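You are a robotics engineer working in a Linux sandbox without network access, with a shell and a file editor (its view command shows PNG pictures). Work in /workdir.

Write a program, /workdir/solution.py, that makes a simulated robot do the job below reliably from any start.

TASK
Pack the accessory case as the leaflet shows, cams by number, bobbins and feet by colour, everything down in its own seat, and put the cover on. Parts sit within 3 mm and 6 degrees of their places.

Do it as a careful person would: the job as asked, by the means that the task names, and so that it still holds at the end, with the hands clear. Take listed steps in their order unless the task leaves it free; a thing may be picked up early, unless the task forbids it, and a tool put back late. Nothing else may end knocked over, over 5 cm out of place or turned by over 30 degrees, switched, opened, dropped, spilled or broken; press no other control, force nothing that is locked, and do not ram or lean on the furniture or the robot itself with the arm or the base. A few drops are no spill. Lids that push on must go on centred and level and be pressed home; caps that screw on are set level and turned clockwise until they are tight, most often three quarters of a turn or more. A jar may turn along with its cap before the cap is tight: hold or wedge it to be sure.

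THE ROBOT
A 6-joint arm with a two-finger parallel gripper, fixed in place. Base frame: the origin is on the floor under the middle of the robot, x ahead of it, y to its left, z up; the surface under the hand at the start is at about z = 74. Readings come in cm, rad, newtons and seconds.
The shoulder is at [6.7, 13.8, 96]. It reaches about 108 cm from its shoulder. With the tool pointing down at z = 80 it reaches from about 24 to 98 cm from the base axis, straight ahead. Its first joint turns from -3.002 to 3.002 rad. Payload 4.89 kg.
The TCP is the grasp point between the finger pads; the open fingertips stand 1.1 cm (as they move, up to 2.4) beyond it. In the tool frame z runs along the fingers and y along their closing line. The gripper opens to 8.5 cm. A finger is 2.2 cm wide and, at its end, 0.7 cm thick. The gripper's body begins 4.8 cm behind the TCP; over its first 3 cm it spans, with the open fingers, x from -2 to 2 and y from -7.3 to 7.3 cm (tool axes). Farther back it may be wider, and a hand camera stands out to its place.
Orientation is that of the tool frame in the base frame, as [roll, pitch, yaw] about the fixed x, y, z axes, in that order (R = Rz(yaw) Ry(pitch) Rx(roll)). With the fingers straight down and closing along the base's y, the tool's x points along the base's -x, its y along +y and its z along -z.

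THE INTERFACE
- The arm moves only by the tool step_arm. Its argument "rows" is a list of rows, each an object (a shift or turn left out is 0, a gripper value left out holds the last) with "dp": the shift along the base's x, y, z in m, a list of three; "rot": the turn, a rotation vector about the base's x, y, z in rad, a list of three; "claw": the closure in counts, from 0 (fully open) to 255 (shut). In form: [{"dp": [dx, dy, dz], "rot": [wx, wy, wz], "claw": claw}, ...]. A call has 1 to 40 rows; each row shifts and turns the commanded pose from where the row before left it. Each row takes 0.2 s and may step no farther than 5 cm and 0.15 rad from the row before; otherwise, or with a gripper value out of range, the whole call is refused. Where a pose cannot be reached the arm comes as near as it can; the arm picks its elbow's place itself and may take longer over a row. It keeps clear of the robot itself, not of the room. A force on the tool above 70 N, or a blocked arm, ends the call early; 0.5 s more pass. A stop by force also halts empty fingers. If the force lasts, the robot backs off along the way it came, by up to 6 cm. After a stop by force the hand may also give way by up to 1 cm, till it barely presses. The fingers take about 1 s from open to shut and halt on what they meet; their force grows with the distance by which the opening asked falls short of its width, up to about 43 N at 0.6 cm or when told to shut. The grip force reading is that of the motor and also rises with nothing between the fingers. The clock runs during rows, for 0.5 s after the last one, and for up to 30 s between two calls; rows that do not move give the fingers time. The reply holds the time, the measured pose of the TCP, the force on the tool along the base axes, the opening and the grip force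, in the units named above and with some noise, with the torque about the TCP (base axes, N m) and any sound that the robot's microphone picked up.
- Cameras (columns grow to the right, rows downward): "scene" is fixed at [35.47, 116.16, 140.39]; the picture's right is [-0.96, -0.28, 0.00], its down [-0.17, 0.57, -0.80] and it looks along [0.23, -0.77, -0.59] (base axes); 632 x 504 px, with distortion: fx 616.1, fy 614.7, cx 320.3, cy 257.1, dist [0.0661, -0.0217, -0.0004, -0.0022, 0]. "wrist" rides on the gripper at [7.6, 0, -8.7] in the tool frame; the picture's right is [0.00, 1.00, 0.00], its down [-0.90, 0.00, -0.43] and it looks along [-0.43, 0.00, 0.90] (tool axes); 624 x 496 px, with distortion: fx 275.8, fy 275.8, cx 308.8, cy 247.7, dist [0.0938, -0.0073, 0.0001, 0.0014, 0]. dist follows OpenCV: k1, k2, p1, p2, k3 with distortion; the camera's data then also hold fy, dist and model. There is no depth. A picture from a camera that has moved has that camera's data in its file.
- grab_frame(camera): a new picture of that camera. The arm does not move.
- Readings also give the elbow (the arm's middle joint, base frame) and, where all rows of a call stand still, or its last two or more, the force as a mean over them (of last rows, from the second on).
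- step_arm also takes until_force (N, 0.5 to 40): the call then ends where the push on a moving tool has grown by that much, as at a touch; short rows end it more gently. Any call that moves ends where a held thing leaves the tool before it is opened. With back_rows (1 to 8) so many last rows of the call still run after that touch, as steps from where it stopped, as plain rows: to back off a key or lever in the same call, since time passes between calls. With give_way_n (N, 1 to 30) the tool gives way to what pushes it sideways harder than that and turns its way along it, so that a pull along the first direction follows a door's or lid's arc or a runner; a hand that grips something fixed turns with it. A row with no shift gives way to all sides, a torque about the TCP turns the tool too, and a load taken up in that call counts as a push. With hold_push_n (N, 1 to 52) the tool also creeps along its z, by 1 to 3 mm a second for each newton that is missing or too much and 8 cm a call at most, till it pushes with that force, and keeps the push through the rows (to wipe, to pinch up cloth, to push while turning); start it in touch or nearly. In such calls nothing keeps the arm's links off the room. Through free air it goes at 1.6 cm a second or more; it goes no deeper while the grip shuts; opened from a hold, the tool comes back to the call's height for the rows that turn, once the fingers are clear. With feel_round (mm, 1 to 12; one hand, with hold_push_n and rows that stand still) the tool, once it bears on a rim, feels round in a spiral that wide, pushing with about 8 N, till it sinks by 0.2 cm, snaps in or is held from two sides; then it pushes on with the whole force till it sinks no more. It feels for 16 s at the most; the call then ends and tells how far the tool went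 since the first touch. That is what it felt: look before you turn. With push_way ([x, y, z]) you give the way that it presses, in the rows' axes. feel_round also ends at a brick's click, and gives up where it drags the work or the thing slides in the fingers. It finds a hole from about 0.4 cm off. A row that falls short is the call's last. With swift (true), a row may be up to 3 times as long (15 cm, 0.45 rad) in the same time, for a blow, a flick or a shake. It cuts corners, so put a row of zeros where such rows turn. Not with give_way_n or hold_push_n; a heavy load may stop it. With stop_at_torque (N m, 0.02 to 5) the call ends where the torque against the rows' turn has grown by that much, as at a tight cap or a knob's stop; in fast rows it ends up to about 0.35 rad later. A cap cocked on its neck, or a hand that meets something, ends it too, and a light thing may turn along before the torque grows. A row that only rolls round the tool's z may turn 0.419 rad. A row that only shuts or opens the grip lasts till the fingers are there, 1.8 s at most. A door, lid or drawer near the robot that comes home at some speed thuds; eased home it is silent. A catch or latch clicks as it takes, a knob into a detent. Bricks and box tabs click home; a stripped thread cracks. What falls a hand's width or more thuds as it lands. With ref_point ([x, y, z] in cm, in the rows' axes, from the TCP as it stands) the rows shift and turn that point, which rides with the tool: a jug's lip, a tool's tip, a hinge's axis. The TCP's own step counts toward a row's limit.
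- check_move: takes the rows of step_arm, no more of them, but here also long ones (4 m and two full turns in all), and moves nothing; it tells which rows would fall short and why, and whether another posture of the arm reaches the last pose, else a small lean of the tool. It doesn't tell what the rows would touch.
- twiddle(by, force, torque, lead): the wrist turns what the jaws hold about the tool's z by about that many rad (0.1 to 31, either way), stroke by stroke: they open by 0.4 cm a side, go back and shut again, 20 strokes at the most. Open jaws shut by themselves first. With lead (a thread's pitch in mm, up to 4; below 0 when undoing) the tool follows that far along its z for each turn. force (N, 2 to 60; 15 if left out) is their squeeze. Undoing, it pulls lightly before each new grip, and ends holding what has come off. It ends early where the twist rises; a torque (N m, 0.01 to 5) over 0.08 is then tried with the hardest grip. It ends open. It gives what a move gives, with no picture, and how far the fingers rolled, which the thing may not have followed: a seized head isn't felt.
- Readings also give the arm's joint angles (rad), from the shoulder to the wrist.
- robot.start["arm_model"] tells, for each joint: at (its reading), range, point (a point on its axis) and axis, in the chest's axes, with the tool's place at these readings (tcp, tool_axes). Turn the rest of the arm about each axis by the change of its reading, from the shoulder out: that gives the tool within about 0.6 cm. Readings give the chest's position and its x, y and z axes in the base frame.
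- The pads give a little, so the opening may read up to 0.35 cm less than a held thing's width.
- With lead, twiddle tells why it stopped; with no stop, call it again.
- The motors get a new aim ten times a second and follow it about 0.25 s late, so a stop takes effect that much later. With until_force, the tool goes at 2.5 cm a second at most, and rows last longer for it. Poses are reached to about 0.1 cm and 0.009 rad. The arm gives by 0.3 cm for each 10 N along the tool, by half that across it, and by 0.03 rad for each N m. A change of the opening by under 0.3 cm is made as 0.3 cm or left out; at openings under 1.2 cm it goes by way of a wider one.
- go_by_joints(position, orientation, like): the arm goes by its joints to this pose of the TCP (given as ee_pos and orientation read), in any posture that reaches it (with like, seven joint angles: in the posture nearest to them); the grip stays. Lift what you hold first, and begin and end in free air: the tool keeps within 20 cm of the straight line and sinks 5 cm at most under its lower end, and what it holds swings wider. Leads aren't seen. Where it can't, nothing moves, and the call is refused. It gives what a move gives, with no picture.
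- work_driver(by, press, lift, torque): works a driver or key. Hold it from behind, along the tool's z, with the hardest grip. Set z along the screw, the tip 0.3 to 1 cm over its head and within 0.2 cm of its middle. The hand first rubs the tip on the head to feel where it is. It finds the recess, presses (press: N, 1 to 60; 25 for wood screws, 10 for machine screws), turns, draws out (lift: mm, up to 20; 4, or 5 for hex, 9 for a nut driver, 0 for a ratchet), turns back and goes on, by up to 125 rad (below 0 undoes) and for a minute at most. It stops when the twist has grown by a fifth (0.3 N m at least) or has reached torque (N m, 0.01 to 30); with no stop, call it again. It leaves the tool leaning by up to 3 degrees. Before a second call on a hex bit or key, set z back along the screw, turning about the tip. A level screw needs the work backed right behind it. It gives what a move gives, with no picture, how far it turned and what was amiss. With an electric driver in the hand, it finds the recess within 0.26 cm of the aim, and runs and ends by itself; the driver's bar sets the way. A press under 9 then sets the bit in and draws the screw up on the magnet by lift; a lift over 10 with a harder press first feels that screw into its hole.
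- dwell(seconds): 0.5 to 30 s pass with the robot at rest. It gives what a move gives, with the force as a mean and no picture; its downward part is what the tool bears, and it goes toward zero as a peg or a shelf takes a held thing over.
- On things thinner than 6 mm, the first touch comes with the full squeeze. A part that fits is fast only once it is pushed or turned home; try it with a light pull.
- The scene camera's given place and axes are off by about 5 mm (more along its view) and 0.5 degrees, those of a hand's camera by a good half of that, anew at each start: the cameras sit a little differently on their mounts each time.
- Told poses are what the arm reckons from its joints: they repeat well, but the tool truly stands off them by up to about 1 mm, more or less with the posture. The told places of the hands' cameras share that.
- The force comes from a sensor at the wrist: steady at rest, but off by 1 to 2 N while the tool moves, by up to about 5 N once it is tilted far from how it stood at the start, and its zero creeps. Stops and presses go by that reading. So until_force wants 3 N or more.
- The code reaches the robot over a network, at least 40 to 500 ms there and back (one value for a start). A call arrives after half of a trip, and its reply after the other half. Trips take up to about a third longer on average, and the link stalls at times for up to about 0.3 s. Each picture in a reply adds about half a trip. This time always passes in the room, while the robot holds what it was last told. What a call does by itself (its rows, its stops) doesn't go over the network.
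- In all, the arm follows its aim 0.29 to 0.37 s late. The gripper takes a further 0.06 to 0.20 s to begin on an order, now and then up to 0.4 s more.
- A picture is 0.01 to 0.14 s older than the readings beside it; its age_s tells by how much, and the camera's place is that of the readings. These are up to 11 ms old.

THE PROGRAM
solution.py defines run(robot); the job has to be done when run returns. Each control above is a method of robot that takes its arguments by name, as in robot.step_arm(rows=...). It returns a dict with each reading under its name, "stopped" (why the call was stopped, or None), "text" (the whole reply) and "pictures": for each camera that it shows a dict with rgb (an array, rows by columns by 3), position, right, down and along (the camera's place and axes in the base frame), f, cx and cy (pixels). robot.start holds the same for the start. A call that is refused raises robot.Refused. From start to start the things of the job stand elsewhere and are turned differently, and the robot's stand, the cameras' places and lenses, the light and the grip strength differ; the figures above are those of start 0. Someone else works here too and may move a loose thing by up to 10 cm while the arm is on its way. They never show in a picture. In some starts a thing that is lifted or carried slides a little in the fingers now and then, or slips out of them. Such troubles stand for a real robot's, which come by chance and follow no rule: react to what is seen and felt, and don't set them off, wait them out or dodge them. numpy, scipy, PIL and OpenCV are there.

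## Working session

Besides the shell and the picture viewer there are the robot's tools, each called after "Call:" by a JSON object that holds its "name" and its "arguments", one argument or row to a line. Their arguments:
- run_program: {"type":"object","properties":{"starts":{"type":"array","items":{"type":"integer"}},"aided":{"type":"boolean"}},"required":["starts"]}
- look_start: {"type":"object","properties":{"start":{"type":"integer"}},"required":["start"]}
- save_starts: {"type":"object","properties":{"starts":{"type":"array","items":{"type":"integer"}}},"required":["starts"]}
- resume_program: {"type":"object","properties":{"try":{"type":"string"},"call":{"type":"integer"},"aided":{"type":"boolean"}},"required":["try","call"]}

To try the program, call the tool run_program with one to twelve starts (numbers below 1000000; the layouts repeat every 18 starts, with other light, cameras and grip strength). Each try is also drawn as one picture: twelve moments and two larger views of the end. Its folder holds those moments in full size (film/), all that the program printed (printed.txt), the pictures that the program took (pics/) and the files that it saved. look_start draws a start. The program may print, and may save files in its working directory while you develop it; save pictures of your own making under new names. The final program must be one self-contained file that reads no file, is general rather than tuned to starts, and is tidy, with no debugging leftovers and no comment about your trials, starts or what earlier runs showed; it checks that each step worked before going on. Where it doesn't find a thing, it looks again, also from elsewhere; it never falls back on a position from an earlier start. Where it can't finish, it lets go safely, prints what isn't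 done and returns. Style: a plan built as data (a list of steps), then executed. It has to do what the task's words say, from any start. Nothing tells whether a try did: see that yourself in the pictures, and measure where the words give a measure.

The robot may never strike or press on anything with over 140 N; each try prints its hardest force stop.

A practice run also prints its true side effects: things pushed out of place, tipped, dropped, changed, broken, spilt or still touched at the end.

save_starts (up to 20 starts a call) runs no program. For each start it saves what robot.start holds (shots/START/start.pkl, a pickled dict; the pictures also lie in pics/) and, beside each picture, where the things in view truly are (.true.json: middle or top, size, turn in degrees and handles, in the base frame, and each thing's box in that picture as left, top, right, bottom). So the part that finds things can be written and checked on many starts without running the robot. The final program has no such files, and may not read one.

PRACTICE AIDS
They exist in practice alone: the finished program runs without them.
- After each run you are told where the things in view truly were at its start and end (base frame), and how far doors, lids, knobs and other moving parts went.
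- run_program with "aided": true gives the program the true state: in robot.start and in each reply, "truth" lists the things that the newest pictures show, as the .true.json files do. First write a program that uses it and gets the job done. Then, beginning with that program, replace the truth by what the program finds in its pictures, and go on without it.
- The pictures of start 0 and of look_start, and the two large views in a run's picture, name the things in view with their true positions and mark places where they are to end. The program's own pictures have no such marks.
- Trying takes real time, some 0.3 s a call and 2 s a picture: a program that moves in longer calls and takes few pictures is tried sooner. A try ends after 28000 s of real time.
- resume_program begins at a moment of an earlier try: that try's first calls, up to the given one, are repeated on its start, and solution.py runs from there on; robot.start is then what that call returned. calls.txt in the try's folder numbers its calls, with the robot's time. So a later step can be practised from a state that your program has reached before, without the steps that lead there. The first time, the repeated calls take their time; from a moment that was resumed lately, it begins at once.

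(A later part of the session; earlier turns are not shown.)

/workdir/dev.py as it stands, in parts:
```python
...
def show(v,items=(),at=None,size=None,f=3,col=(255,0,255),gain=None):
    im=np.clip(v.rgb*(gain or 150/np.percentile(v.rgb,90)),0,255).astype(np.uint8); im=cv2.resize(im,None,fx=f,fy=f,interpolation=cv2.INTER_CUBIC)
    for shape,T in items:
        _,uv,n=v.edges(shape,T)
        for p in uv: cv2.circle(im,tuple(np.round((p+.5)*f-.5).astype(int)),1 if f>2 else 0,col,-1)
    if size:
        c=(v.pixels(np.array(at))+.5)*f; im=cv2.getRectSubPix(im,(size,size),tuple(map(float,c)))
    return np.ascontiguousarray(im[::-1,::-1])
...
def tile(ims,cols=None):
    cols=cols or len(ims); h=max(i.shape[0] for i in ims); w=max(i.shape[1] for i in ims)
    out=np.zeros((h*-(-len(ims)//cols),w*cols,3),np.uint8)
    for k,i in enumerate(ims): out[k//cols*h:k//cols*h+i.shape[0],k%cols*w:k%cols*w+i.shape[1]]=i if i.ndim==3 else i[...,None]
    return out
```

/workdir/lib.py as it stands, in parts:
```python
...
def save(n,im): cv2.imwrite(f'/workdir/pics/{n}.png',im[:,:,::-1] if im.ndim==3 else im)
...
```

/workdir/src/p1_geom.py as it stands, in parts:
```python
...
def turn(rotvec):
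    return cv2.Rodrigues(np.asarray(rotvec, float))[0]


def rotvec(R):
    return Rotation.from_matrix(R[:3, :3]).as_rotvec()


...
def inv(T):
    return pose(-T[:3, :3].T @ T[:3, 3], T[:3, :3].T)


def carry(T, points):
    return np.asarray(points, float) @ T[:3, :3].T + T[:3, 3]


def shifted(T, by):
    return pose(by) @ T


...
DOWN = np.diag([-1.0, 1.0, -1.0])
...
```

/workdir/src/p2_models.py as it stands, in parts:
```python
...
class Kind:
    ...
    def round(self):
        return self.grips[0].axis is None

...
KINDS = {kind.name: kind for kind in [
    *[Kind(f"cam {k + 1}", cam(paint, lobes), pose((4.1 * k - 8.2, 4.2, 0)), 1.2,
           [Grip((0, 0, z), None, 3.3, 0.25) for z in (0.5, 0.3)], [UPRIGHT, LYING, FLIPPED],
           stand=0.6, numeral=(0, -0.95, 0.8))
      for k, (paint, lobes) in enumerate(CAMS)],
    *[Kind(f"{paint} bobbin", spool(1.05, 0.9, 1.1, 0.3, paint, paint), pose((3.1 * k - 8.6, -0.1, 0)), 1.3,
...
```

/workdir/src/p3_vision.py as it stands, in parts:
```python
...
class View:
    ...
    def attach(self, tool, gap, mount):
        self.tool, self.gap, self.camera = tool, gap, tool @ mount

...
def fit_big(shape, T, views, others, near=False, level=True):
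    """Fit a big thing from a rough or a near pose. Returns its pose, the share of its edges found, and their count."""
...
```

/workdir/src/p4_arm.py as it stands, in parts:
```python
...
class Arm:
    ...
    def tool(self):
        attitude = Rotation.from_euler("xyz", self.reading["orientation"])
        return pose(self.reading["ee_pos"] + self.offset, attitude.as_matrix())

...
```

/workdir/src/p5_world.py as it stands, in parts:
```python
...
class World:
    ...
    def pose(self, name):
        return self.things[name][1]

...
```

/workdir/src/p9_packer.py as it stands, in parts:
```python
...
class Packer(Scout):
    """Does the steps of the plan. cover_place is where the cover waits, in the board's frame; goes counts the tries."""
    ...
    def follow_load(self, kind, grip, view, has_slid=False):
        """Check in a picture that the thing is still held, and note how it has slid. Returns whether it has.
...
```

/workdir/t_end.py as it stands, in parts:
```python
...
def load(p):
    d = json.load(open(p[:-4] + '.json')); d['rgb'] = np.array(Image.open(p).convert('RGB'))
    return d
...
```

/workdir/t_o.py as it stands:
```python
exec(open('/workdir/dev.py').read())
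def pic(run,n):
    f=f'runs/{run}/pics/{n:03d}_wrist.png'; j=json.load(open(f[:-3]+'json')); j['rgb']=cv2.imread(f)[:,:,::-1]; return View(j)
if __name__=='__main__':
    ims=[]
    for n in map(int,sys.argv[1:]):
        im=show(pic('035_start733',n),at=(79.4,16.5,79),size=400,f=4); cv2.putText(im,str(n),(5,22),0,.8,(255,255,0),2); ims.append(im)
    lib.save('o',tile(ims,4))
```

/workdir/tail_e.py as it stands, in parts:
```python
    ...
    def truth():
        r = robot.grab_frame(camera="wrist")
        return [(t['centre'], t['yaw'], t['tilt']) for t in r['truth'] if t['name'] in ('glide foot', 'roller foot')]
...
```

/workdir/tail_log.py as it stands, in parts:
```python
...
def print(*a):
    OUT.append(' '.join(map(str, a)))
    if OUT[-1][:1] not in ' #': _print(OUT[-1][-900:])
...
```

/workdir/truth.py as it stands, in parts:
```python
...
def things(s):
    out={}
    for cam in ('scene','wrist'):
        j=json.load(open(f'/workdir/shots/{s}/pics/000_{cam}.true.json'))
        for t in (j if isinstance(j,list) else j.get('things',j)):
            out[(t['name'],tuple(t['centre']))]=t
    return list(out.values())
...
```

View /workdir/pics/o.png

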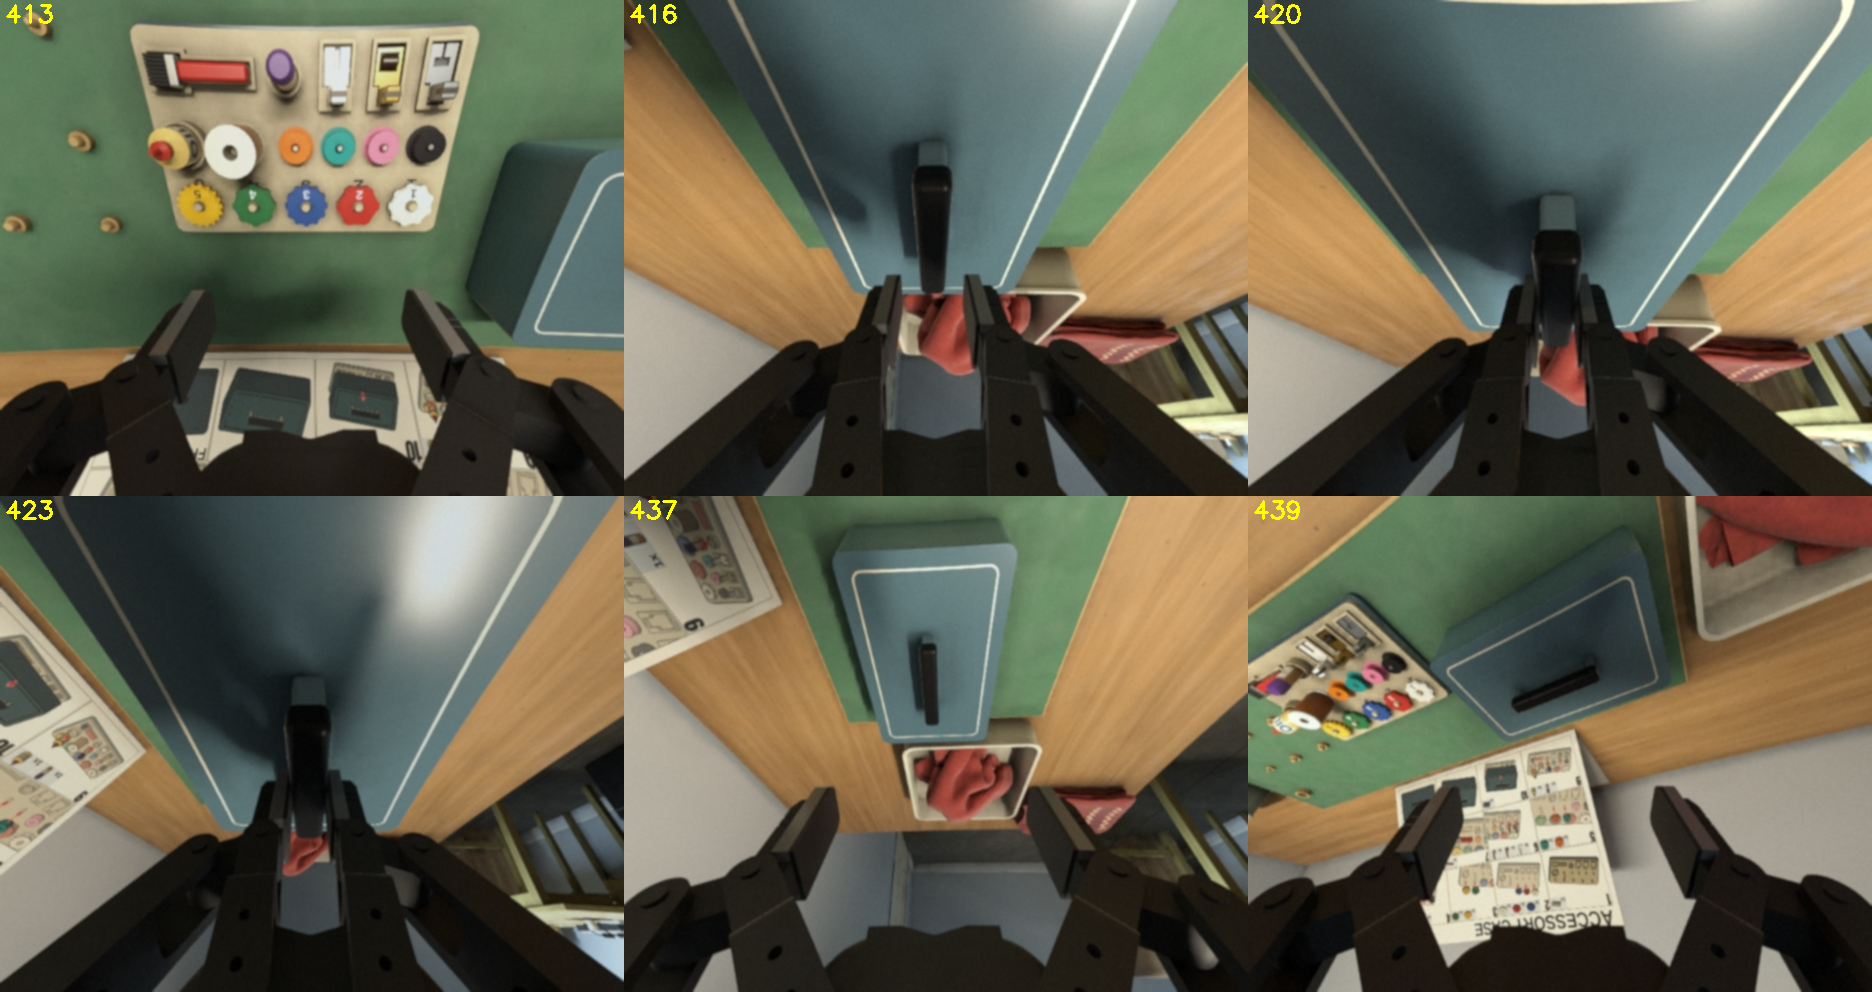

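```bash
cd /workdir; export OMP_NUM_THREADS=1 OPENBLAS_NUM_THREADS=1; grep -n "cover" src/p2_models.py src/p5_world.py; sed -n '/^class View/,/^class Sighting/p' src/p3_vision.py; sed -n '/^class Sighting/,$p' src/p3_vision.py
```

```text
src/p2_models.py:157:def cover():
src/p2_models.py:200:    Kind("cover", cover(), pose((0, 0, -0.8)), 0.8, [Grip((0, 0, 8.8), Y, 1.6, 1.1)], [UPRIGHT], Z),
src/p2_models.py:202:PARTS = [name for name in KINDS if name != "cover"]
src/p5_world.py:86:            tall = [thing for name, thing in self.things.items() if name in FURNITURE or name == "cover"]
class View:
    """One picture. A picture of the hand camera also holds the tool's pose and the fingers' opening."""

    def __init__(self, picture):
        self.rgb = cv2.GaussianBlur(np.asarray(picture["rgb"], np.float32), (0, 0), 0.6)
        self.focal = np.array([picture["f"], picture.get("fy", picture["f"])], float)
        self.centre = np.array([picture["cx"], picture["cy"]], float)
        self.dist = np.array(picture.get("dist", np.zeros(5)), float)
        axes = np.c_[picture["right"], picture["down"], picture["along"]]
        self.camera = pose(picture["position"], turn(rotvec(axes)))
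        self.tool, self.gap = None, OPEN_GAP
        self.tones = self.unusual = None
        self.studied_for = self.free = self.strange = None

    def attach(self, tool, gap, mount):
        self.tool, self.gap, self.camera = tool, gap, tool @ mount

    def lens(self, points):
        """Pixels of points that are given in the camera's frame."""
        depth = np.maximum(points[..., 2], 0.5)
        x, y = np.clip(points[..., 0] / depth, -2, 2), np.clip(points[..., 1] / depth, -2, 2)
        k1, k2, p1, p2, k3 = self.dist
        r2 = x * x + y * y
        gain = 1 + r2 * (k1 + r2 * (k2 + r2 * k3))
        return np.stack([x * gain + 2 * p1 * x * y + p2 * (r2 + 2 * x * x),
                         y * gain + 2 * p2 * x * y + p1 * (r2 + 2 * y * y)], -1) * self.focal + self.centre

    def pixels(self, points):
        return self.lens(carry(inv(self.camera), points))

    def ray(self, uv):
        matrix = np.array([[self.focal[0], 0, self.centre[0]], [0, self.focal[1], self.centre[1]], [0, 0, 1]])
        x, y = cv2.undistortPoints(np.array([[uv]], float), matrix, self.dist)[0, 0]
        return unit(self.camera[:3, :3] @ (x, y, 1))

    def shade(self, image, points, value):
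        """Paint what the convex hull of some points covers in the picture."""
        points = carry(inv(self.camera), points)
        points = points[points[:, 2] > 1]
        if len(points) > 2:
            fill(image, self.lens(points), value)

    def area(self, T, a, b, zs):
        """Which pixels show a flat box with the half sides a and b."""
        mask = np.zeros(self.rgb.shape[:2], np.uint8)
        for x, y, _ in corners(np.arange(-2, 2) * a / 2, np.arange(-4, 4) * b / 4, (0,)):
            self.shade(mask, carry(T, corners((x, x + a / 2), (y, y + b / 4), zs)), 1)
        return mask > 0

    def inside(self, uv, border=4):
        return ((uv > border) & (uv < np.array(self.rgb.shape[1::-1]) - 1 - border)).all(-1)

    def sample(self, uv, image=None):
        uv = np.asarray(uv, np.float32)
        image = self.rgb if image is None else image
        if not uv.size:
            return np.zeros(uv.shape[:-1] + image.shape[2:], np.float32)
        grid = uv.reshape(len(uv), -1, 2)
        out = cv2.remap(image, grid, None, cv2.INTER_LINEAR, borderMode=cv2.BORDER_REPLICATE)
        return out.reshape(uv.shape[:-1] + image.shape[2:])

    def sees(self, points, others=()):
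        """Which points lie in the picture, not hidden by the hand or by the (shape, pose) pairs given."""
        seen = self.inside(self.pixels(points))
        screens = [(shape, T, 0.08) for shape, T in others]
        if self.tool is not None:
            screens.append((hand_shape(self.gap, False), self.tool, 0.06))
        for shape, T, grow in screens:
            back = inv(T)
            seen[seen] = ~shape.hides(carry(back, points[seen]), carry(back, self.camera[:3, 3]), grow)
        return seen

    def edges(self, shape, T, others=()):
        """A shape's visible edge points in its own frame, with their pixels and normals in the picture."""
        points, tangents = shape.edges(carry(inv(T), self.camera[:3, 3]))
        seen = self.sees(carry(T, points), others)
        points, tangents = points[seen], tangents[seen]
        uv = self.pixels(carry(T, points))
        along = self.pixels(carry(T, points + 0.05 * tangents)) - uv
        long = norm(along) > 0.3 * np.median(norm(along)) if len(along) else np.zeros(0, bool)
        return points[long], uv[long], unit(along[long])[:, ::-1] * (1, -1)

    def nearest_edges(self, uv, normals, reach):
        """How far along each normal the likeliest edge lies (px), and how clear it is (0 to 1)."""
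        steps = np.arange(-np.ceil(reach) - 1.5, np.ceil(reach) + 1.6, 0.5)
        line = uv[:, None] + steps[:, None] * normals[:, None]
        side = (normals[:, ::-1] * (1, -1))[:, None]
        profile = sum(self.sample(line + s * side) for s in (-1, 0, 1)) / 3
        slope = norm(profile[:, 2:] - profile[:, :-2]) / (norm(profile).mean(1, keepdims=True) + 30)
        before, here, after = slope[:, :-2], slope[:, 1:-1], slope[:, 2:]
        steps = steps[2:-2]
        clear = np.where((here >= before) & (here > after), clarity(here), 0)
        best = (clear * here ** 0.3 * np.exp(-(steps / reach) ** 2)).argmax(1)
        before, here, after, clear = (a[np.arange(len(best)), best] for a in (before, here, after, clear))
        peak = np.clip(0.25 * (before - after) / np.minimum(before - 2 * here + after, -1e-9), -0.25, 0.25)
        return steps[best] + peak, clear


@dataclass
class Sighting:
class Sighting:
    """A shape in a view; place(x) gives the camera's pose and the shape's for the unknowns x."""
    view: View
    shape: Shape
    place: callable
    others: list = ()


def fit_edges(sightings, spread, reaches, x=None):
    """Find the unknowns, each about zero with the spread given, that lay the shapes on the pictures' edges.

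    Returns them, the share of the edge points that found an edge, and the number of those points.
    """
    spread = np.asarray(spread, float)
    x = np.zeros(len(spread)) if x is None else np.array(x, float)
    share, count = 0.0, 0
    for reach in reaches:
        slopes, misses, weights = [], [], []
        for s in sightings:
            camera, T = s.place(x)
            here = inv(camera) @ T
            points, uv, normals = s.view.edges(s.shape, s.view.camera @ here, s.others)
            miss, clear = s.view.nearest_edges(uv, normals, reach)
            slope = np.zeros((len(uv), len(x)))
            for i, step in enumerate(np.eye(len(x)) * 1e-4):
                camera, T = s.place(x + step)
                there = inv(camera) @ T
                if not np.array_equal(here, there):
                    slope[:, i] = ((s.view.lens(carry(there, points)) - uv) * normals).sum(1) / 1e-4
            slopes.append(slope)
            misses.append(miss)
            weights.append(clear)
        slope, miss, clear = np.vstack(slopes), np.concatenate(misses), np.concatenate(weights)
        step = np.zeros(len(x))
        for _ in range(5):
            weight = 0.5 * clear / (1 + ((miss - slope @ step) / (0.4 * reach)) ** 2) ** 2
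            step = np.linalg.solve(slope.T * weight @ slope + np.diag(spread ** -2),
                                   slope.T * weight @ miss - x / spread ** 2)
        x = x + step
        count = len(miss)
        share = float((clear * np.exp(-((miss - slope @ step) / 1.3) ** 2)).sum() / max(count, 1))
    return x, share, count


def agreement_of(fit):
    return fit[1]


def tones(rgb):
    """Two hues and a brightness, which a colour cast or a shadow only shifts."""
    r, g, b = np.moveaxis(np.log(np.asarray(rgb, np.float32) + 12), -1, 0)
    return np.stack([r - g, b - g, 0.2 * (r + g + b)], -1)


def fill(image, outline, value):
    """Paint the convex hull of some pixels."""
    hull = cv2.convexHull((np.clip(outline, -4000, 4000) * 16).round().astype(np.int32))
    cv2.fillConvexPoly(image, hull, value, cv2.LINE_8, 4)


def find_from_above(views, shape, height, top, ground, middle, cell, headings, others=()):
    """Match a big thing's look from above against the pictures; height is its frame's, top its face's in that frame.

    Returns how well the best place fits (up to 1), and the pose there.
    """
    steps = np.arange(-75, 75, cell)
    grid = np.stack(np.broadcast_arrays(middle[0] + steps, middle[1] + steps[:, None], height + top), -1)
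    total, count = np.zeros(grid.shape, np.float32), np.zeros(grid.shape[:2], np.float32)
    for view in views:
        seen = view.sees(grid.reshape(-1, 3), others).reshape(count.shape)
        weight = seen * norm(grid - view.camera[:3, 3]) ** -6 * 1e12
        total += weight[..., None] * tones(view.sample(view.pixels(grid)))
        count += weight
    known = count > 0
    if not known.any():
        return 0.0, None
    plan = np.where(known[..., None], total / (count[..., None] + 1e-9), 0).astype(np.float32)
    plan[~known] = plan[known].mean(0)
    plan += np.random.default_rng(0).normal(0, 0.03, plan.shape).astype(np.float32)
    best = (0.0, None)
    for yaw in headings:
        T = pose(R=turn(Z * yaw))
        half = np.ceil((abs(carry(T, shape.vertices)).max(0)[:2] + 2) / cell).astype(int)
        look = np.zeros((*(2 * half[::-1] + 1), 3), np.float32) + tones(PAINTS[ground])
        for solid in sorted(shape.solids, key=lambda solid: solid.points[:, 2].max()):
            fill(look, carry(T, solid.points)[:, :2] / cell + half, tones(PAINTS[solid.paint]).tolist())
        fit = cv2.matchTemplate(plan, cv2.GaussianBlur(look, (0, 0), 1), cv2.TM_CCOEFF_NORMED)
        _, score, _, corner = cv2.minMaxLoc(fit)
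        if score > best[0]:
            best = (score, shifted(T, grid[corner[1] + half[1], corner[0] + half[0]] - Z * top))
    return best


def fit_big(shape, T, views, others, near=False, level=True):
    """Fit a big thing from a rough or a near pose. Returns its pose, the share of its edges found, and their count."""
    if not views:
        return T, 0.0, 0
    spread = np.array([1, 1, FIXED, FIXED, FIXED, 0.1] if level else [1, 1, 1, 0.15, 0.15, 0.1]) * (0.3 if near else 1)
    reaches = (6, 4, 3, 2, 1.5) if near else (14, 10, 6, 4, 3, 2) if level else (20, 16, 14, 10, 8, 6, 4, 3, 2)
    sightings = [Sighting(view, shape, lambda x, view=view: (view.camera, T @ twist(x)), others) for view in views]
    fits = []
    for shift in (0 * X,) if near or not level else (0 * X, X, -X, Y, -Y):
        if all(share < 0.65 for _, share, _ in fits):
            fits.append(fit_edges(sightings, spread, reaches, np.r_[1.5 * shift, 0, 0, 0]))
    x, share, count = max(fits, key=agreement_of)
    return T @ twist(x), share, count
```

```bash
cd /workdir; cat src/p4_arm.py src/p5_world.py
```

```text
# ---------------------------------------------------------------------------------------- the arm

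class Trouble(Exception):
    """A step did not go as it should."""


class Arm:
    """The arm's kinematics and its moves. aim is the commanded pose, tool the one that was read."""

    def __init__(self, robot):
        self.robot = robot
        self.reading = robot.start
        model = robot.start["arm_model"]
        self.moving = [k for k, axis in enumerate(model["axis"]) if norm(np.array(axis)) > 0.5]
        self.zero, self.limits, points, axes = (np.array(model[key], float)[self.moving]
                                                for key in ("at", "range", "point", "axis"))
        chest = pose(robot.start["chest position"], np.array(robot.start["chest axes"]).T)
        self.points, self.axes = carry(chest, points), unit(axes @ chest[:3, :3].T)
        self.tool_at_zero = chest @ pose(model["tcp"], turn(rotvec(np.array(model["tool_axes"]).T)))
        self.offset = np.zeros(3)
        self.aim = self.tool

    @property
    def tool(self):
        attitude = Rotation.from_euler("xyz", self.reading["orientation"])
        return pose(self.reading["ee_pos"] + self.offset, attitude.as_matrix())

    def correct(self, tool):
        """Take over the place of the tool at rest from the hand camera's data, which are finer than the readings."""
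        change = (tool - self.tool)[:3, 3]
        self.offset, self.aim = self.offset + change, shifted(self.aim, change)

    @property
    def gap(self):
        return self.reading["finger_gap"]

    @property
    def force(self):
        return np.array(self.reading["contact_force"], float)

    @property
    def joints(self):
        return np.array(self.reading["joint angles"], float)[self.moving]

    def forward(self, joints):
        """The tool's pose, and a point and the axis of each joint."""
        T, points, axes = np.eye(4), [], []
        for point, axis, angle in zip(self.points, self.axes, joints - self.zero):
            points.append(T[:3, :3] @ point + T[:3, 3])
            axes.append(T[:3, :3] @ axis)
            R = turn(axis * angle)
            T = T @ pose(point - R @ point, R)
        return T @ self.tool_at_zero, np.array(points), np.array(axes)

    def solve(self, goal, near=None):
        """The joint angles for a pose, in the posture near those given; None if they are out of range."""
        joints = np.array(self.zero if near is None else near)
        if near is None:
            bearings = [np.arctan2(*(T[:2, 3] - self.points[0, :2])[::-1]) for T in (goal, self.tool_at_zero)]
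            joints[0] += wrap(bearings[0] - bearings[1])
            turned_by = rotvec(self.forward(joints)[0][:3, :3].T @ goal[:3, :3])[2]
            joints[-1] += turned_by * np.sign(self.axes[-1] @ self.tool_at_zero[:3, 2])
        for _ in range(20):
            T, points, axes = self.forward(joints)
            miss = np.r_[(goal[:3, 3] - T[:3, 3]) / 30, cv2.Rodrigues(goal[:3, :3] @ T[:3, :3].T)[0][:, 0]]
            if norm(miss) < 1e-3:
                if near is None:
                    joints[-1] = wrap(joints[-1])
                margin = np.minimum(joints - self.limits[:, 0], self.limits[:, 1] - joints)
                bent = joints[2] > 0.2 and abs(np.sin(joints[4])) > 0.3
                return joints if bent and margin.min() > 0.04 else None
            J = np.vstack([np.cross(axes, T[:3, 3] - points).T / 30, axes.T])
            step = np.linalg.solve(J.T @ J + 1e-4 * np.eye(len(joints)), J.T @ miss)
            joints = joints + step / max(1, abs(step).max() / 0.4)
        return None

    def call(self, rows, **guards):
        try:
            self.reading = self.robot.step_arm(rows=rows, **guards)
        except self.robot.Refused as refusal:
            self.aim = self.tool
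            raise Trouble(f"a move was refused: {refusal}")
        return self.reading["stopped"]

    def follow(self, poses, **guards):
        """Go through the poses, one a row. Returns why the arm stopped early, or None."""
        for first in range(0, len(poses), 40):
            rows = []
            for T in poses[first:first + 40]:
                rows.append({"dp": ((T[:3, 3] - self.aim[:3, 3]) / 100).tolist(),
                             "rot": rotvec(T[:3, :3] @ self.aim[:3, :3].T).tolist()})
                self.aim = T
            stopped = self.call(rows, **guards)
            if stopped:
                self.aim = self.tool
                return stopped
        return None

    def off_aim(self):
        return max(norm(self.tool[:3, 3] - self.aim[:3, 3]), 14 * norm(rotvec(inv(self.tool) @ self.aim)))

    def go(self, poses):
        """Go through the poses and come to rest at the last one."""
        goal = poses[-1]
        for _ in range(2):
            stopped = self.follow(poses + [goal])
            if not stopped and self.off_aim() > 0.22:
                stopped = self.follow([goal])
            if stopped:
                raise Trouble(stopped)
            missed = self.off_aim()
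            if missed <= 0.22:
                return
            self.aim = self.tool
            if missed > 3:
                break
            poses = line(self.aim, goal, 1.5)
        if missed > 0.5:
            raise Trouble("the arm fell short")

    def move(self, goal, stride=1.5):
        self.go(line(self.aim, goal, stride))

    def feel(self, goal, force, fastest=0.5):
        """Go straight toward the goal, slowing as it nears. Returns whether something stopped the tool."""
        start, poses = self.aim, []
        way = left = max(norm(goal[:3, 3] - start[:3, 3]), 4 * norm(rotvec(inv(start) @ goal)), 0.01)
        while left > 0:
            left = max(0, left - min(max(0.3 * left, 0.12), fastest))
            poses.append(between(goal, start, left / way))
        return self.follow(poses, until_force=force) is not None

    def settle(self, goal, within=0.04, tries=4):
        """Go to the goal, and nudge the tool till the readings put it over that place."""
        self.move(goal, 0.6)
        for _ in range(tries):
            miss = (goal[:3, 3] - self.tool[:3, 3]) * (1, 1, 0)
            if abs(miss).max() < within:
                break
            there = shifted(self.aim, 0.7 * miss)
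            self.go([shifted(there, Z * 0.4), there])

    def fingers(self, gap):
        self.call([{"claw": int(round(255 * np.clip(1 - gap / OPEN_GAP, 0, 1)))}])


# --------------------------------------------------------------------------------------- the room

class World:
    """What is known of the bench: things maps a name to a shape and its pose."""

    TRAVEL_HEIGHT = 6.4

    def __init__(self, arm):
        self.arm = arm
        self.things, self.skins, self.changes = {}, {}, 0

    def put(self, name, shape, T):
        self.changes += 1
        self.things[name] = (shape, T)
        skin = carry(T, shape.skin)
        self.skins[name] = (skin, skin.min(0), skin.max(0))

    def drop(self, name):
        self.changes += 1
        self.things.pop(name, None)
        self.skins.pop(name, None)

    def move_tray(self, T):
        """Give the tray a new pose; what lies on it goes along."""
        change = T @ inv(self.pose("tray"))
        for name in [name for name, (_, P) in self.things.items() if name in KINDS and self.over_tray(P[:3, 3], 0)]:
            self.put(name, KINDS[name].shape, change @ self.pose(name))
        self.put("tray", TRAY, T)

    def pose(self, name):
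        return self.things[name][1]

    def others(self, *skip):
        return [thing for name, thing in self.things.items() if name not in skip]

    def standing(self, *skip):
        """The things that can hide a part: not the leaflet, which is behind them all, nor the stands under them."""
        return [(shape, T) for shape, T in self.others("board", "tray", "leaflet", *skip) if shape is not STAND]

    def screens(self, name):
        """What can hide a part: the other things, and the board and the tray's base from a little under their tops."""
        sunk = [(shape, shifted(self.pose(base), -0.3 * Z)) for base, shape in (("board", BOARD), ("tray", TRAY_BASE))]
        return self.standing(name) + sunk

    def over_tray(self, point, radius):
        return (abs(carry(inv(self.pose("tray")), point)) - TRAY.vertices.max(0))[:2].max() < radius

    def floors(self, point, radius):
        """The heights of the tray, the board and the table, as far as they lie within a radius of a point."""
        board = self.pose("board")
        outside = (abs(carry(inv(board), point)) - BOARD.vertices.max(0))[:2].max()
        shown = [(self.pose("tray")[2, 3], self.over_tray(point, radius)),
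                 (board[2, 3], outside < radius and not self.over_tray(point, -radius)),
                 (board[2, 3] - BOARD_HEIGHT, outside > -radius)]
        return [height for height, near in shown if near]

    def clearance(self, body, T, skip=(), far=3.0):
        """How far a shape at this pose is from the table and the things, up to far."""
        tips = carry(T, body.vertices)
        low, high = tips.min(0) - far, tips.max(0) + far
        least = min(far, tips[:, 2].min() - self.pose("board")[2, 3] + BOARD_HEIGHT)
        near = [np.zeros((0, 3))]
        for name, (shape, P) in self.things.items():
            skin, skin_low, skin_high = self.skins[name]
            if name in skip or (skin_low > high).any() or (skin_high < low).any():
                continue
            close = tips[((tips > skin_low - far) & (tips < skin_high + far)).all(1)]
            if len(close):
                least = min(least, shape.distance(carry(inv(P), close)).min())
            near.append(skin[((skin > low) & (skin < high)).all(1)])
        near = carry(inv(T), np.vstack(near))
        for solid in body.solids:
            close = near[((near > solid.points.min(0) - least) & (near < solid.points.max(0) + least)).all(1)]
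            if len(close):
                least = min(least, solid.distance(close).min())
        return float(least)

    def reaches(self, tool, near=None):
        """The joint angles for this pose, if the wrist and the forearm then keep off the furniture."""
        joints = self.arm.solve(tool, near)
        if joints is not None:
            points = self.arm.forward(joints)[1]
            points = np.vstack([np.linspace(points[2], points[3], 4), points[4:]])
            tall = [thing for name, thing in self.things.items() if name in FURNITURE or name == "cover"]
            if all(shape.distance(carry(inv(T), points)).min() > 8 for shape, T in tall):
                return joints
        return None

    def viewpoints(self, target, distance, azimuth, slope, mount, skip=()):
        """Poses of the open hand from which the camera sees the target, those nearest the wished direction first."""
        options = [(abs(aside) + 1.5 * abs(tip) + lean + back / 25, azimuth + aside, slope + tip, lean, distance + back)
                   for aside in np.arange(-12, 12) * np.pi / 12 for tip in (0, -0.25, 0.25, 0.5)
                   for lean in (0, 0.25, 0.5) for back in (0, 6, 14) if lean - 0.1 < slope + tip < 1.1]
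        around = target + 1.3 * np.array([X, -X, Y, -Y, Z]) + Z * 0.4
        screens = self.standing(*skip)
        for shape, T in screens:
            around = around[shape.distance(carry(inv(T), around)) > 0.5]
        for _, az, slope, lean, distance in sorted(options):
            R = turn(Z * az) @ turn(-Y * (max(0.0, slope - 0.42) + lean)) @ DOWN
            eye = target - distance * np.array([np.sin(slope) * np.cos(az), np.sin(slope) * np.sin(az), -np.cos(slope)])
            tool = pose(eye - R @ mount[:3, 3], R)
            if (np.allclose(self.raised(tool, OPEN_GAP), tool) and self.clearance(hand_shape(OPEN_GAP), tool) > 2.5
                    and self.reaches(tool) is not None
                    and not any(shape.hides(carry(inv(T), around), carry(inv(T), eye), 0).any()
                                for shape, T in screens)):
                yield tool

    def raised(self, tool, gap, load=None, extra=0.0):
        """The pose lifted till the hand and its load, a (shape, pose in the tool frame), pass over all parts."""
        bodies = [(hand_shape(gap), np.eye(4))] + ([load] if load else [])
        lowest = min(carry(tool @ hold, shape.vertices)[:, 2].min() for shape, hold in bodies)
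        return shifted(tool, Z * max(0, self.pose("board")[2, 3] + self.TRAVEL_HEIGHT + extra - lowest))

    def hover(self, tool, gap, load=None):
        """The pose lifted till nothing stands between the fingers or near the load."""
        tool = self.raised(tool, gap, load)
        bodies = [(hand_shape(0), np.eye(4))] + ([load] if load else [])
        for _ in range(12):
            if all(self.clearance(shape, tool @ hold, (), 0.8) >= 0.8 for shape, hold in bodies):
                break
            tool = shifted(tool, Z * 0.7)
        return tool

    def route(self, goal, gap, load=None):
        """Poses that lead up, across and down to the goal."""
        start, first, last = self.arm.aim, self.arm.joints, self.reaches(goal)
        if last is None:
            raise Trouble("the place is out of reach")
        bodies = [(hand_shape(gap), np.eye(4))] + ([load] if load else [])

        def room(T):
            return min(self.clearance(shape, T @ hold) for shape, hold in bodies)

        shift = goal[:3, 3] - start[:3, 3]
        n = int(max(norm(shift) / 3.5, abs(last - first)[3:].sum() / 0.13,
                    norm(rotvec(goal[:3, :3] @ start[:3, :3].T)) / 0.1)) + 1
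        shares = np.cumsum(np.minimum(1, 0.5 * np.minimum(np.arange(n + 3), np.arange(n + 3, 0, -1))))
        shares /= shares[-1]
        across = [pose(start[:3, 3] + s * shift, self.arm.forward(first + s * (last - first))[0][:3, :3])
                  for s in shares[1:-1]]
        level, arched = np.ones(len(shares)), np.minimum(1, 4 * np.minimum(shares, 1 - shares))
        preferred = 5 if load is None and norm(shift) > 12 else 0
        extras = sorted((0, 1.5, 3, 5, 7, 10, 14, 19), key=lambda extra: extra != preferred)
        for profile, extra in itertools.product((level, arched), extras):
            way = [self.raised(T, gap, load, lift) for T, lift in zip([start] + across + [goal], extra * profile)]
            wanted = min(1.5, 0.8 * room(way[0]), 0.8 * room(way[-1]))
            if all(room(T) >= wanted for T in way):
                legs = [(a, b) for a, b in zip([start] + way, way + [goal]) if not np.allclose(a, b)]
                poses = [T for a, b in legs for T in line(a, b, 2.5 if norm((b - a)[:2, 3]) < 0.1 else 4.5)] or [goal]
                joints = first
                for T in poses:
                    joints = None if joints is None else self.reaches(T, joints)
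                if joints is not None:
                    return poses
        raise Trouble("there is no free way")
```

```bash
cd /workdir; export OMP_NUM_THREADS=1 OPENBLAS_NUM_THREADS=1; sed -n '150,279p' src/p2_models.py; python - <<'E'
exec(open('/workdir/t_o.py').read().split("if __name__")[0])
import json
print(json.load(open('runs/035_start733/pics/420_wrist.json')))
print([t for t in truth.things(13) if 'cover' in t['name']])
E
```

```text
    for z0, r0, z1, r1, paint in pieces:
        shape.cone(z0, r0, z1, r1, paint=paint)
    for z, r in sorted({end for piece in pieces for end in (piece[0:2], piece[2:4])}):
        shape.ring(0, 0, z, r)
    return shape


def cover():
    shape = Shape("case", 0.4)
    shape.slab(11, 7, 1.08, (0, 6.5))
    for z in (0, 6.5):
        shape.rounded(11, 7, 1.08, z)
    for grow in (0, 0.2):
        shape.rounded(9.65 + grow, 5.63 + grow, 0.66 + grow, 6.6)
    shape.box((-4.68, 4.68), (-0.73, 0.73), (8.25, 9.4), "black")
    for x in (-3.9, 3.9):
        shape.cone(6.6, 0.4, 8.3, 0.4, x, 0, "black", sides=False)
    return shape


CAMS = [("white", 9), ("red", 6), ("blue", 12), ("green", 8), ("yellow", 18)]
BOBBINS = ["black", "pink", "teal", "orange"]
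FEET = [("grey", [(0.45, -1.0, -0.55), (0.12, -1.54, -1.0)], False), ("brass", [(0.55, -1.2, -0.3)], True),
        ("white", [(0.15, -1.54, -0.5)], False)]
UPRIGHT, LYING, FLIPPED = (0, 0, -1), (0, 1, 0), (0, 1e-6, 1)
FOOT_DOWNS = [UPRIGHT, (0, 2.15, 0.14), (2.15, 0, 0.35), (-2.15, 0, 0.35), (0, -2.15, 2.14)]

KINDS = {kind.name: kind for kind in [
    *[Kind(f"cam {k + 1}", cam(paint, lobes), pose((4.1 * k - 8.2, 4.2, 0)), 1.2,
           [Grip((0, 0, z), None, 3.3, 0.25) for z in (0.5, 0.3)], [UPRIGHT, LYING, FLIPPED],
           stand=0.6, numeral=(0, -0.95, 0.8))
      for k, (paint, lobes) in enumerate(CAMS)],
    *[Kind(f"{paint} bobbin", spool(1.05, 0.9, 1.1, 0.3, paint, paint), pose((3.1 * k - 8.6, -0.1, 0)), 1.3,
           [Grip((0, 0, 0.7), None, 2.1, 0.45)], [UPRIGHT, LYING], X, True, 0.5) for k, paint in enumerate(BOBBINS)],
    *[Kind(f"{paint} foot", foot(paint, openings, roller), pose((3.3 * k - 8.6, -4.25, 0)), 0.45,
           [Grip((0, 1.0, 1.8), X, 0.9, 0.8), Grip((0, 1.0, 1.8), Y, 0.8, 0.3)], FOOT_DOWNS,
           window=paint != "white")
      for k, (paint, openings, roller) in enumerate(FEET)],
    Kind("brush", brush(), pose((6.6, -4.4, 0)), 0.45,
         [Grip((-0.15, 0, 1.0), Y, 1.0, 0.35), Grip((0, 0, 0.7), X, 6.0, 0.45)],
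         [UPRIGHT, (-0.07, 1, 0), (-0.07, -1, 0)], X),
    Kind("reel", spool(1.5, 1.425, 4.2, 0.43, "brown", "white"), pose((4.4, -0.1, 0)), 3.4,
         [Grip((0, 0, 3.0), None, 3.0, 0.8)], [UPRIGHT, LYING], X, True),
    Kind("needle tube", turned((0, 0.7, 3.6, 0.7, "tan"), (3.6, 0.74, 4.66, 0.74, "purple"),
                               (4.66, 0.74, 5.0, 0.49, "purple")), pose((1.3, -4.2, 0)), 1.2,
         [Grip((0, 0, 3.7), None, 1.48, 0.8, 0.5), Grip((0, 0, 1.8), None, 1.4, 0.5, 0.5)],
         [UPRIGHT, LYING], spins=True),
    Kind("oiler", turned((0, 1.2, 3.0, 1.2, "oil"), (3.0, 1.2, 3.6, 0.5, "oil"), (3.6, 0.54, 4.2, 0.54, "red"),
                         (4.2, 0.25, 5.2, 0.12, "red")), pose((8.5, -0.1, 0)), 1.2,
         [Grip((0, 0, z), None, 2.4, 0.7, 0.45) for z in (2.3, 1.3)], [UPRIGHT, LYING], spins=True),
    Kind("cover", cover(), pose((0, 0, -0.8)), 0.8, [Grip((0, 0, 8.8), Y, 1.6, 1.1)], [UPRIGHT], Z),
]}
PARTS = [name for name in KINDS if name != "cover"]
SEARCH_ORDER = ["reel", "oiler", "needle tube", "brush", *PARTS[:9], "brass foot", "white foot", "grey foot"]


def tray():
    """The case's base. Its frame lies on the plate's top; x runs to the right and y to the back."""
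    shape = Shape("plate", 0.3)
    shape.slab(11, 7, 1.0, (-1.6, -0.8), "case")
    shape.slab(10.63, 6.63, 0.73, (-0.8, 0))
    shape.rounded(10.63, 6.63, 0.73, 0)
    for z in (-1.6, -0.8):
        shape.rounded(11, 7, 1.0, z)

    def post(name, radius, height, tip, top):
        x, y = KINDS[name].seat[:2, 3]
        shape.cone(0, radius, height, radius, x, y)
        shape.cone(height, radius, top, tip, x, y, sides=False)
        shape.ring(x, y, 0, radius)
        shape.ring(x, y, top, tip)

    def cup(name, outer, inner):
        x, y = KINDS[name].seat[:2, 3]
        shape.cone(0, outer, 1.2, outer, x, y)
        for z, r in ((0, outer), (1.2, outer), (1.2, inner)):
            shape.ring(x, y, z, r)

    for k in range(len(CAMS)):
        post(f"cam {k + 1}", 0.4, 0.9, 0.26, 1.2)
    for paint in BOBBINS:
        post(f"{paint} bobbin", 0.25, 1.1, 0.15, 1.3)
        x, y = KINDS[f"{paint} bobbin"].seat[:2, 3]
        shape.cone(0, 1.3, 0.01, 1.3, x, y, paint, sides=False)
        shape.ring(x, y, 0, 1.3)
    post("reel", 0.33, 3.1, 0.2, 3.4)
    cup("oiler", 1.57, 1.39)
    cup("needle tube", 1.07, 0.89)
    for paint, _, _ in FEET:
        x = KINDS[f"{paint} foot"].seat[0, 3]
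        shape.box((x - 1.14, x + 1.14), (-6.13, -2.36), (0, 0.45))
        shape.block((x - 0.85, x + 0.85), (-5.85, -2.65), (0, 0.451), paint)
        half = [(0.9, -5.9), (0.9, -3.7), (0.555, -3.7), (0.555, -2.6)]
        shape.outline([(x + a, b) for a, b in half] + [(x - a, b) for a, b in half[::-1]], 0.45)
    for wall, z in ((0, 0.45), (0.2, 0.45), (0.2, 0)):
        half = [(3.5 - wall, 0.62), (7.68 - wall, 0.62), (7.68 - wall, 0.92), (9.7 + wall, 0.92)]
        shape.outline([(a, b + wall - 4.4) for a, b in half] + [(a, -b - wall - 4.4) for a, b in half[::-1]], z)
    shape.block((3.3, 7.48), (-5.22, -3.58), (0, 0.45))
    shape.block((7.48, 9.9), (-5.52, -3.28), (0, 0.45))
    return shape


def board():
    """The green work board. Its frame lies on its top; x runs to the back."""
    shape = Shape("mat", 1.0)
    shape.box((-15.45, 15.45), (-39.95, 39.95), (-BOARD_HEIGHT, 0))
    shape.outline([(15.15, 39.65), (-15.15, 39.65), (-15.15, -39.65), (15.15, -39.65)], 0)
    return shape


def basket():
    shape = Shape()
    shape.slab(11.1, 12.8, 2.2, (0, 6.2))
    shape.solid(np.vstack([corners((-9, 9), (-10, 10), (6,)), corners((-5, 5), (-6, 6), (11,))]))
    return shape


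def leaflet():
    shape = Shape()
    shape.solid([(x, y, z) for x, z in ((0, 0), (15.5, 27), (19, 0)) for y in (-22, 22)])
    return shape


TABLE, BOARD_HEIGHT, TRAY_HEIGHT = 74.0, 1.2, 1.6
TRAY, BOARD, STAND = tray(), board(), turned((-0.5, 0.9, 0, 0.9, "wood"), (0, 0.35, 0.7, 0.35, "wood"))
TRAY_BASE = Shape()
TRAY_BASE.solids = TRAY.solids[:2]
FURNITURE = {"leaflet": (leaflet(), (15.9, 1)), "left basket": (basket(), (-4.3, 53.3)),
             "right basket": (basket(), (-4.3, -53.3)),
             "wooden ring": (turned((BOARD_HEIGHT, 1.15, BOARD_HEIGHT + 1.0, 1.15, "wood")), (8.75, -34.55))}
{'position': [86.58, 39.16, 88.89], 'right': [-1.0, -0.0072, -0.0043], 'down': [-0.0076, 0.569, 0.8223], 'along': [-0.0035, 0.8223, -0.569], 'f': 275.8, 'cx': 308.8, 'cy': 247.7, 'fy': 275.8, 'dist': [0.0938, -0.0073, 0.0001, 0.0014, 0], 'model': 'radial', 'age_s': 0.03}
[]
```

```bash
cd /workdir; export OMP_NUM_THREADS=1 OPENBLAS_NUM_THREADS=1; cat > t_q.py <<'E'
exec(open('/workdir/t_o.py').read().split("if __name__")[0])
run='035_start733'
v0=pic(run,0); tool0=pose((56.36,10.92,106.58),DOWN)
print(DOWN, v0.camera)
R=np.c_[(0,1,0),(-.9,0,-.43),(-.43,0,.9)]
M=pose((7.6,0,-8.7),inv(pose(R=DOWN))[:3,:3]@v0.camera[:3,:3])
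K=KINDS['cover']
def load(n,gap):
    v=pic(run,n); v.attach(v.camera@inv(M),gap,M); return v
v=load(420,1.45); print('tool',v.tool[:3,3],v.tool[:3,2])
best=None
for dy in (-2,-1,0,1,2):
    T=pose((86.5,50.5+dy,75.2),turn(Z*np.pi/2)); T2,sh,n=fit_big(K.shape,T,[v],[],level=False)
    print(dy,T2[:3,3],np.degrees(rotvec(inv(T)@T2)),round(sh,2),n)
    if best is None or sh>best[1]: best=(T2,sh)
hold=inv(v.tool)@best[0]
ims=[show(v,[(K.shape,best[0])],f=1)]
for n in (423,):
    w=load(n,1.45); print('tool',w.tool[:3,3],w.tool[:3,2])
    T=w.tool@hold; res=[]
    for tilt in (-.2,-.1,0,.1,.2):
      for dz in (0,-.5):
        P=shifted(T@pose((0,0,8.8),turn(Y*tilt))@pose((0,0,-8.8)),Z*dz)
        T2,sh,c=fit_big(K.shape,P,[w],[],level=False); res.append((sh,T2))
        print(tilt,dz,carry(inv(T)@T2,np.array([0,0,8.8])),np.degrees(rotvec(inv(T)@T2)),round(sh,2),c)
    T2=max(res,key=lambda r:r[0])[1]
    ims.append(show(w,[(K.shape,T2)],f=1))
    # follow_load
    p=Packer.__new__(Packer); p.load=(K.shape,hold); p.holds=lambda g:True
    p.follow_load(K,K.grips[0],w); T3=w.tool@p.load[1]
    print('follow',carry(inv(T)@T3,np.array([0,0,8.8])),np.degrees(rotvec(inv(T)@T3)))
    ims.append(show(w,[(K.shape,T3)],f=1))
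lib.save('o',tile(ims,3))
E
python t_q.py
```

```text
[[-1.  0.  0.]
 [ 0.  1.  0.]
 [ 0.  0. -1.]] [[ -0.     0.9    0.43  18.51]
 [  1.     0.     0.    44.83]
 [ -0.     0.43  -0.9  108.83]
 [  0.     0.     0.     1.  ]]
tool [86.53 50.07 85.09] [-0.    0.49 -0.87]
-2 [86.6  49.19 74.99] [-0.19  0.13  0.05] 0.73 303
-1 [86.6  49.5  74.99] [-0.15  0.14  0.06] 0.73 305
0 [86.61 50.92 74.99] [-0.32  0.13  0.03] 0.73 323
1 [86.61 51.14 74.99] [-0.36  0.19  0.04] 0.67 352
2 [86.61 52.52 74.99] [-0.4   0.18  0.05] 0.59 365
tool [79.5  23.31 92.76] [ 0.    0.49 -0.87]
-0.2 0 [0.3  0.01 8.16] [-0.2  -4.14  0.33] 0.79 305
-0.2 -0.5 [0.3  0.03 8.16] [-0.33 -4.16  0.33] 0.79 306
-0.1 0 [0.3  0.02 8.16] [-0.25 -4.13  0.33] 0.79 306
-0.1 -0.5 [0.29 0.03 8.15] [-0.39 -4.14  0.32] 0.79 306
0 0 [ 0.63 -0.05  8.64] [-2.56 -0.73  2.7 ] 0.52 302
0 -0.5 [0.29 0.03 8.16] [-0.37 -4.14  0.33] 0.79 306
0.1 0 [0.1  0.09 8.92] [-1.61  2.44  0.03] 0.28 306
0.1 -0.5 [0.86 0.09 8.39] [-2.25 -0.43  2.77] 0.47 317
0.2 0 [1.27 0.06 8.86] [-1.84  6.17  2.34] 0.2 326
0.2 -0.5 [0.33 0.05 8.39] [-1.13  6.64  0.14] 0.19 327
follow [0.08 0.04 8.14] [-0.48 -4.15  0.32]
```

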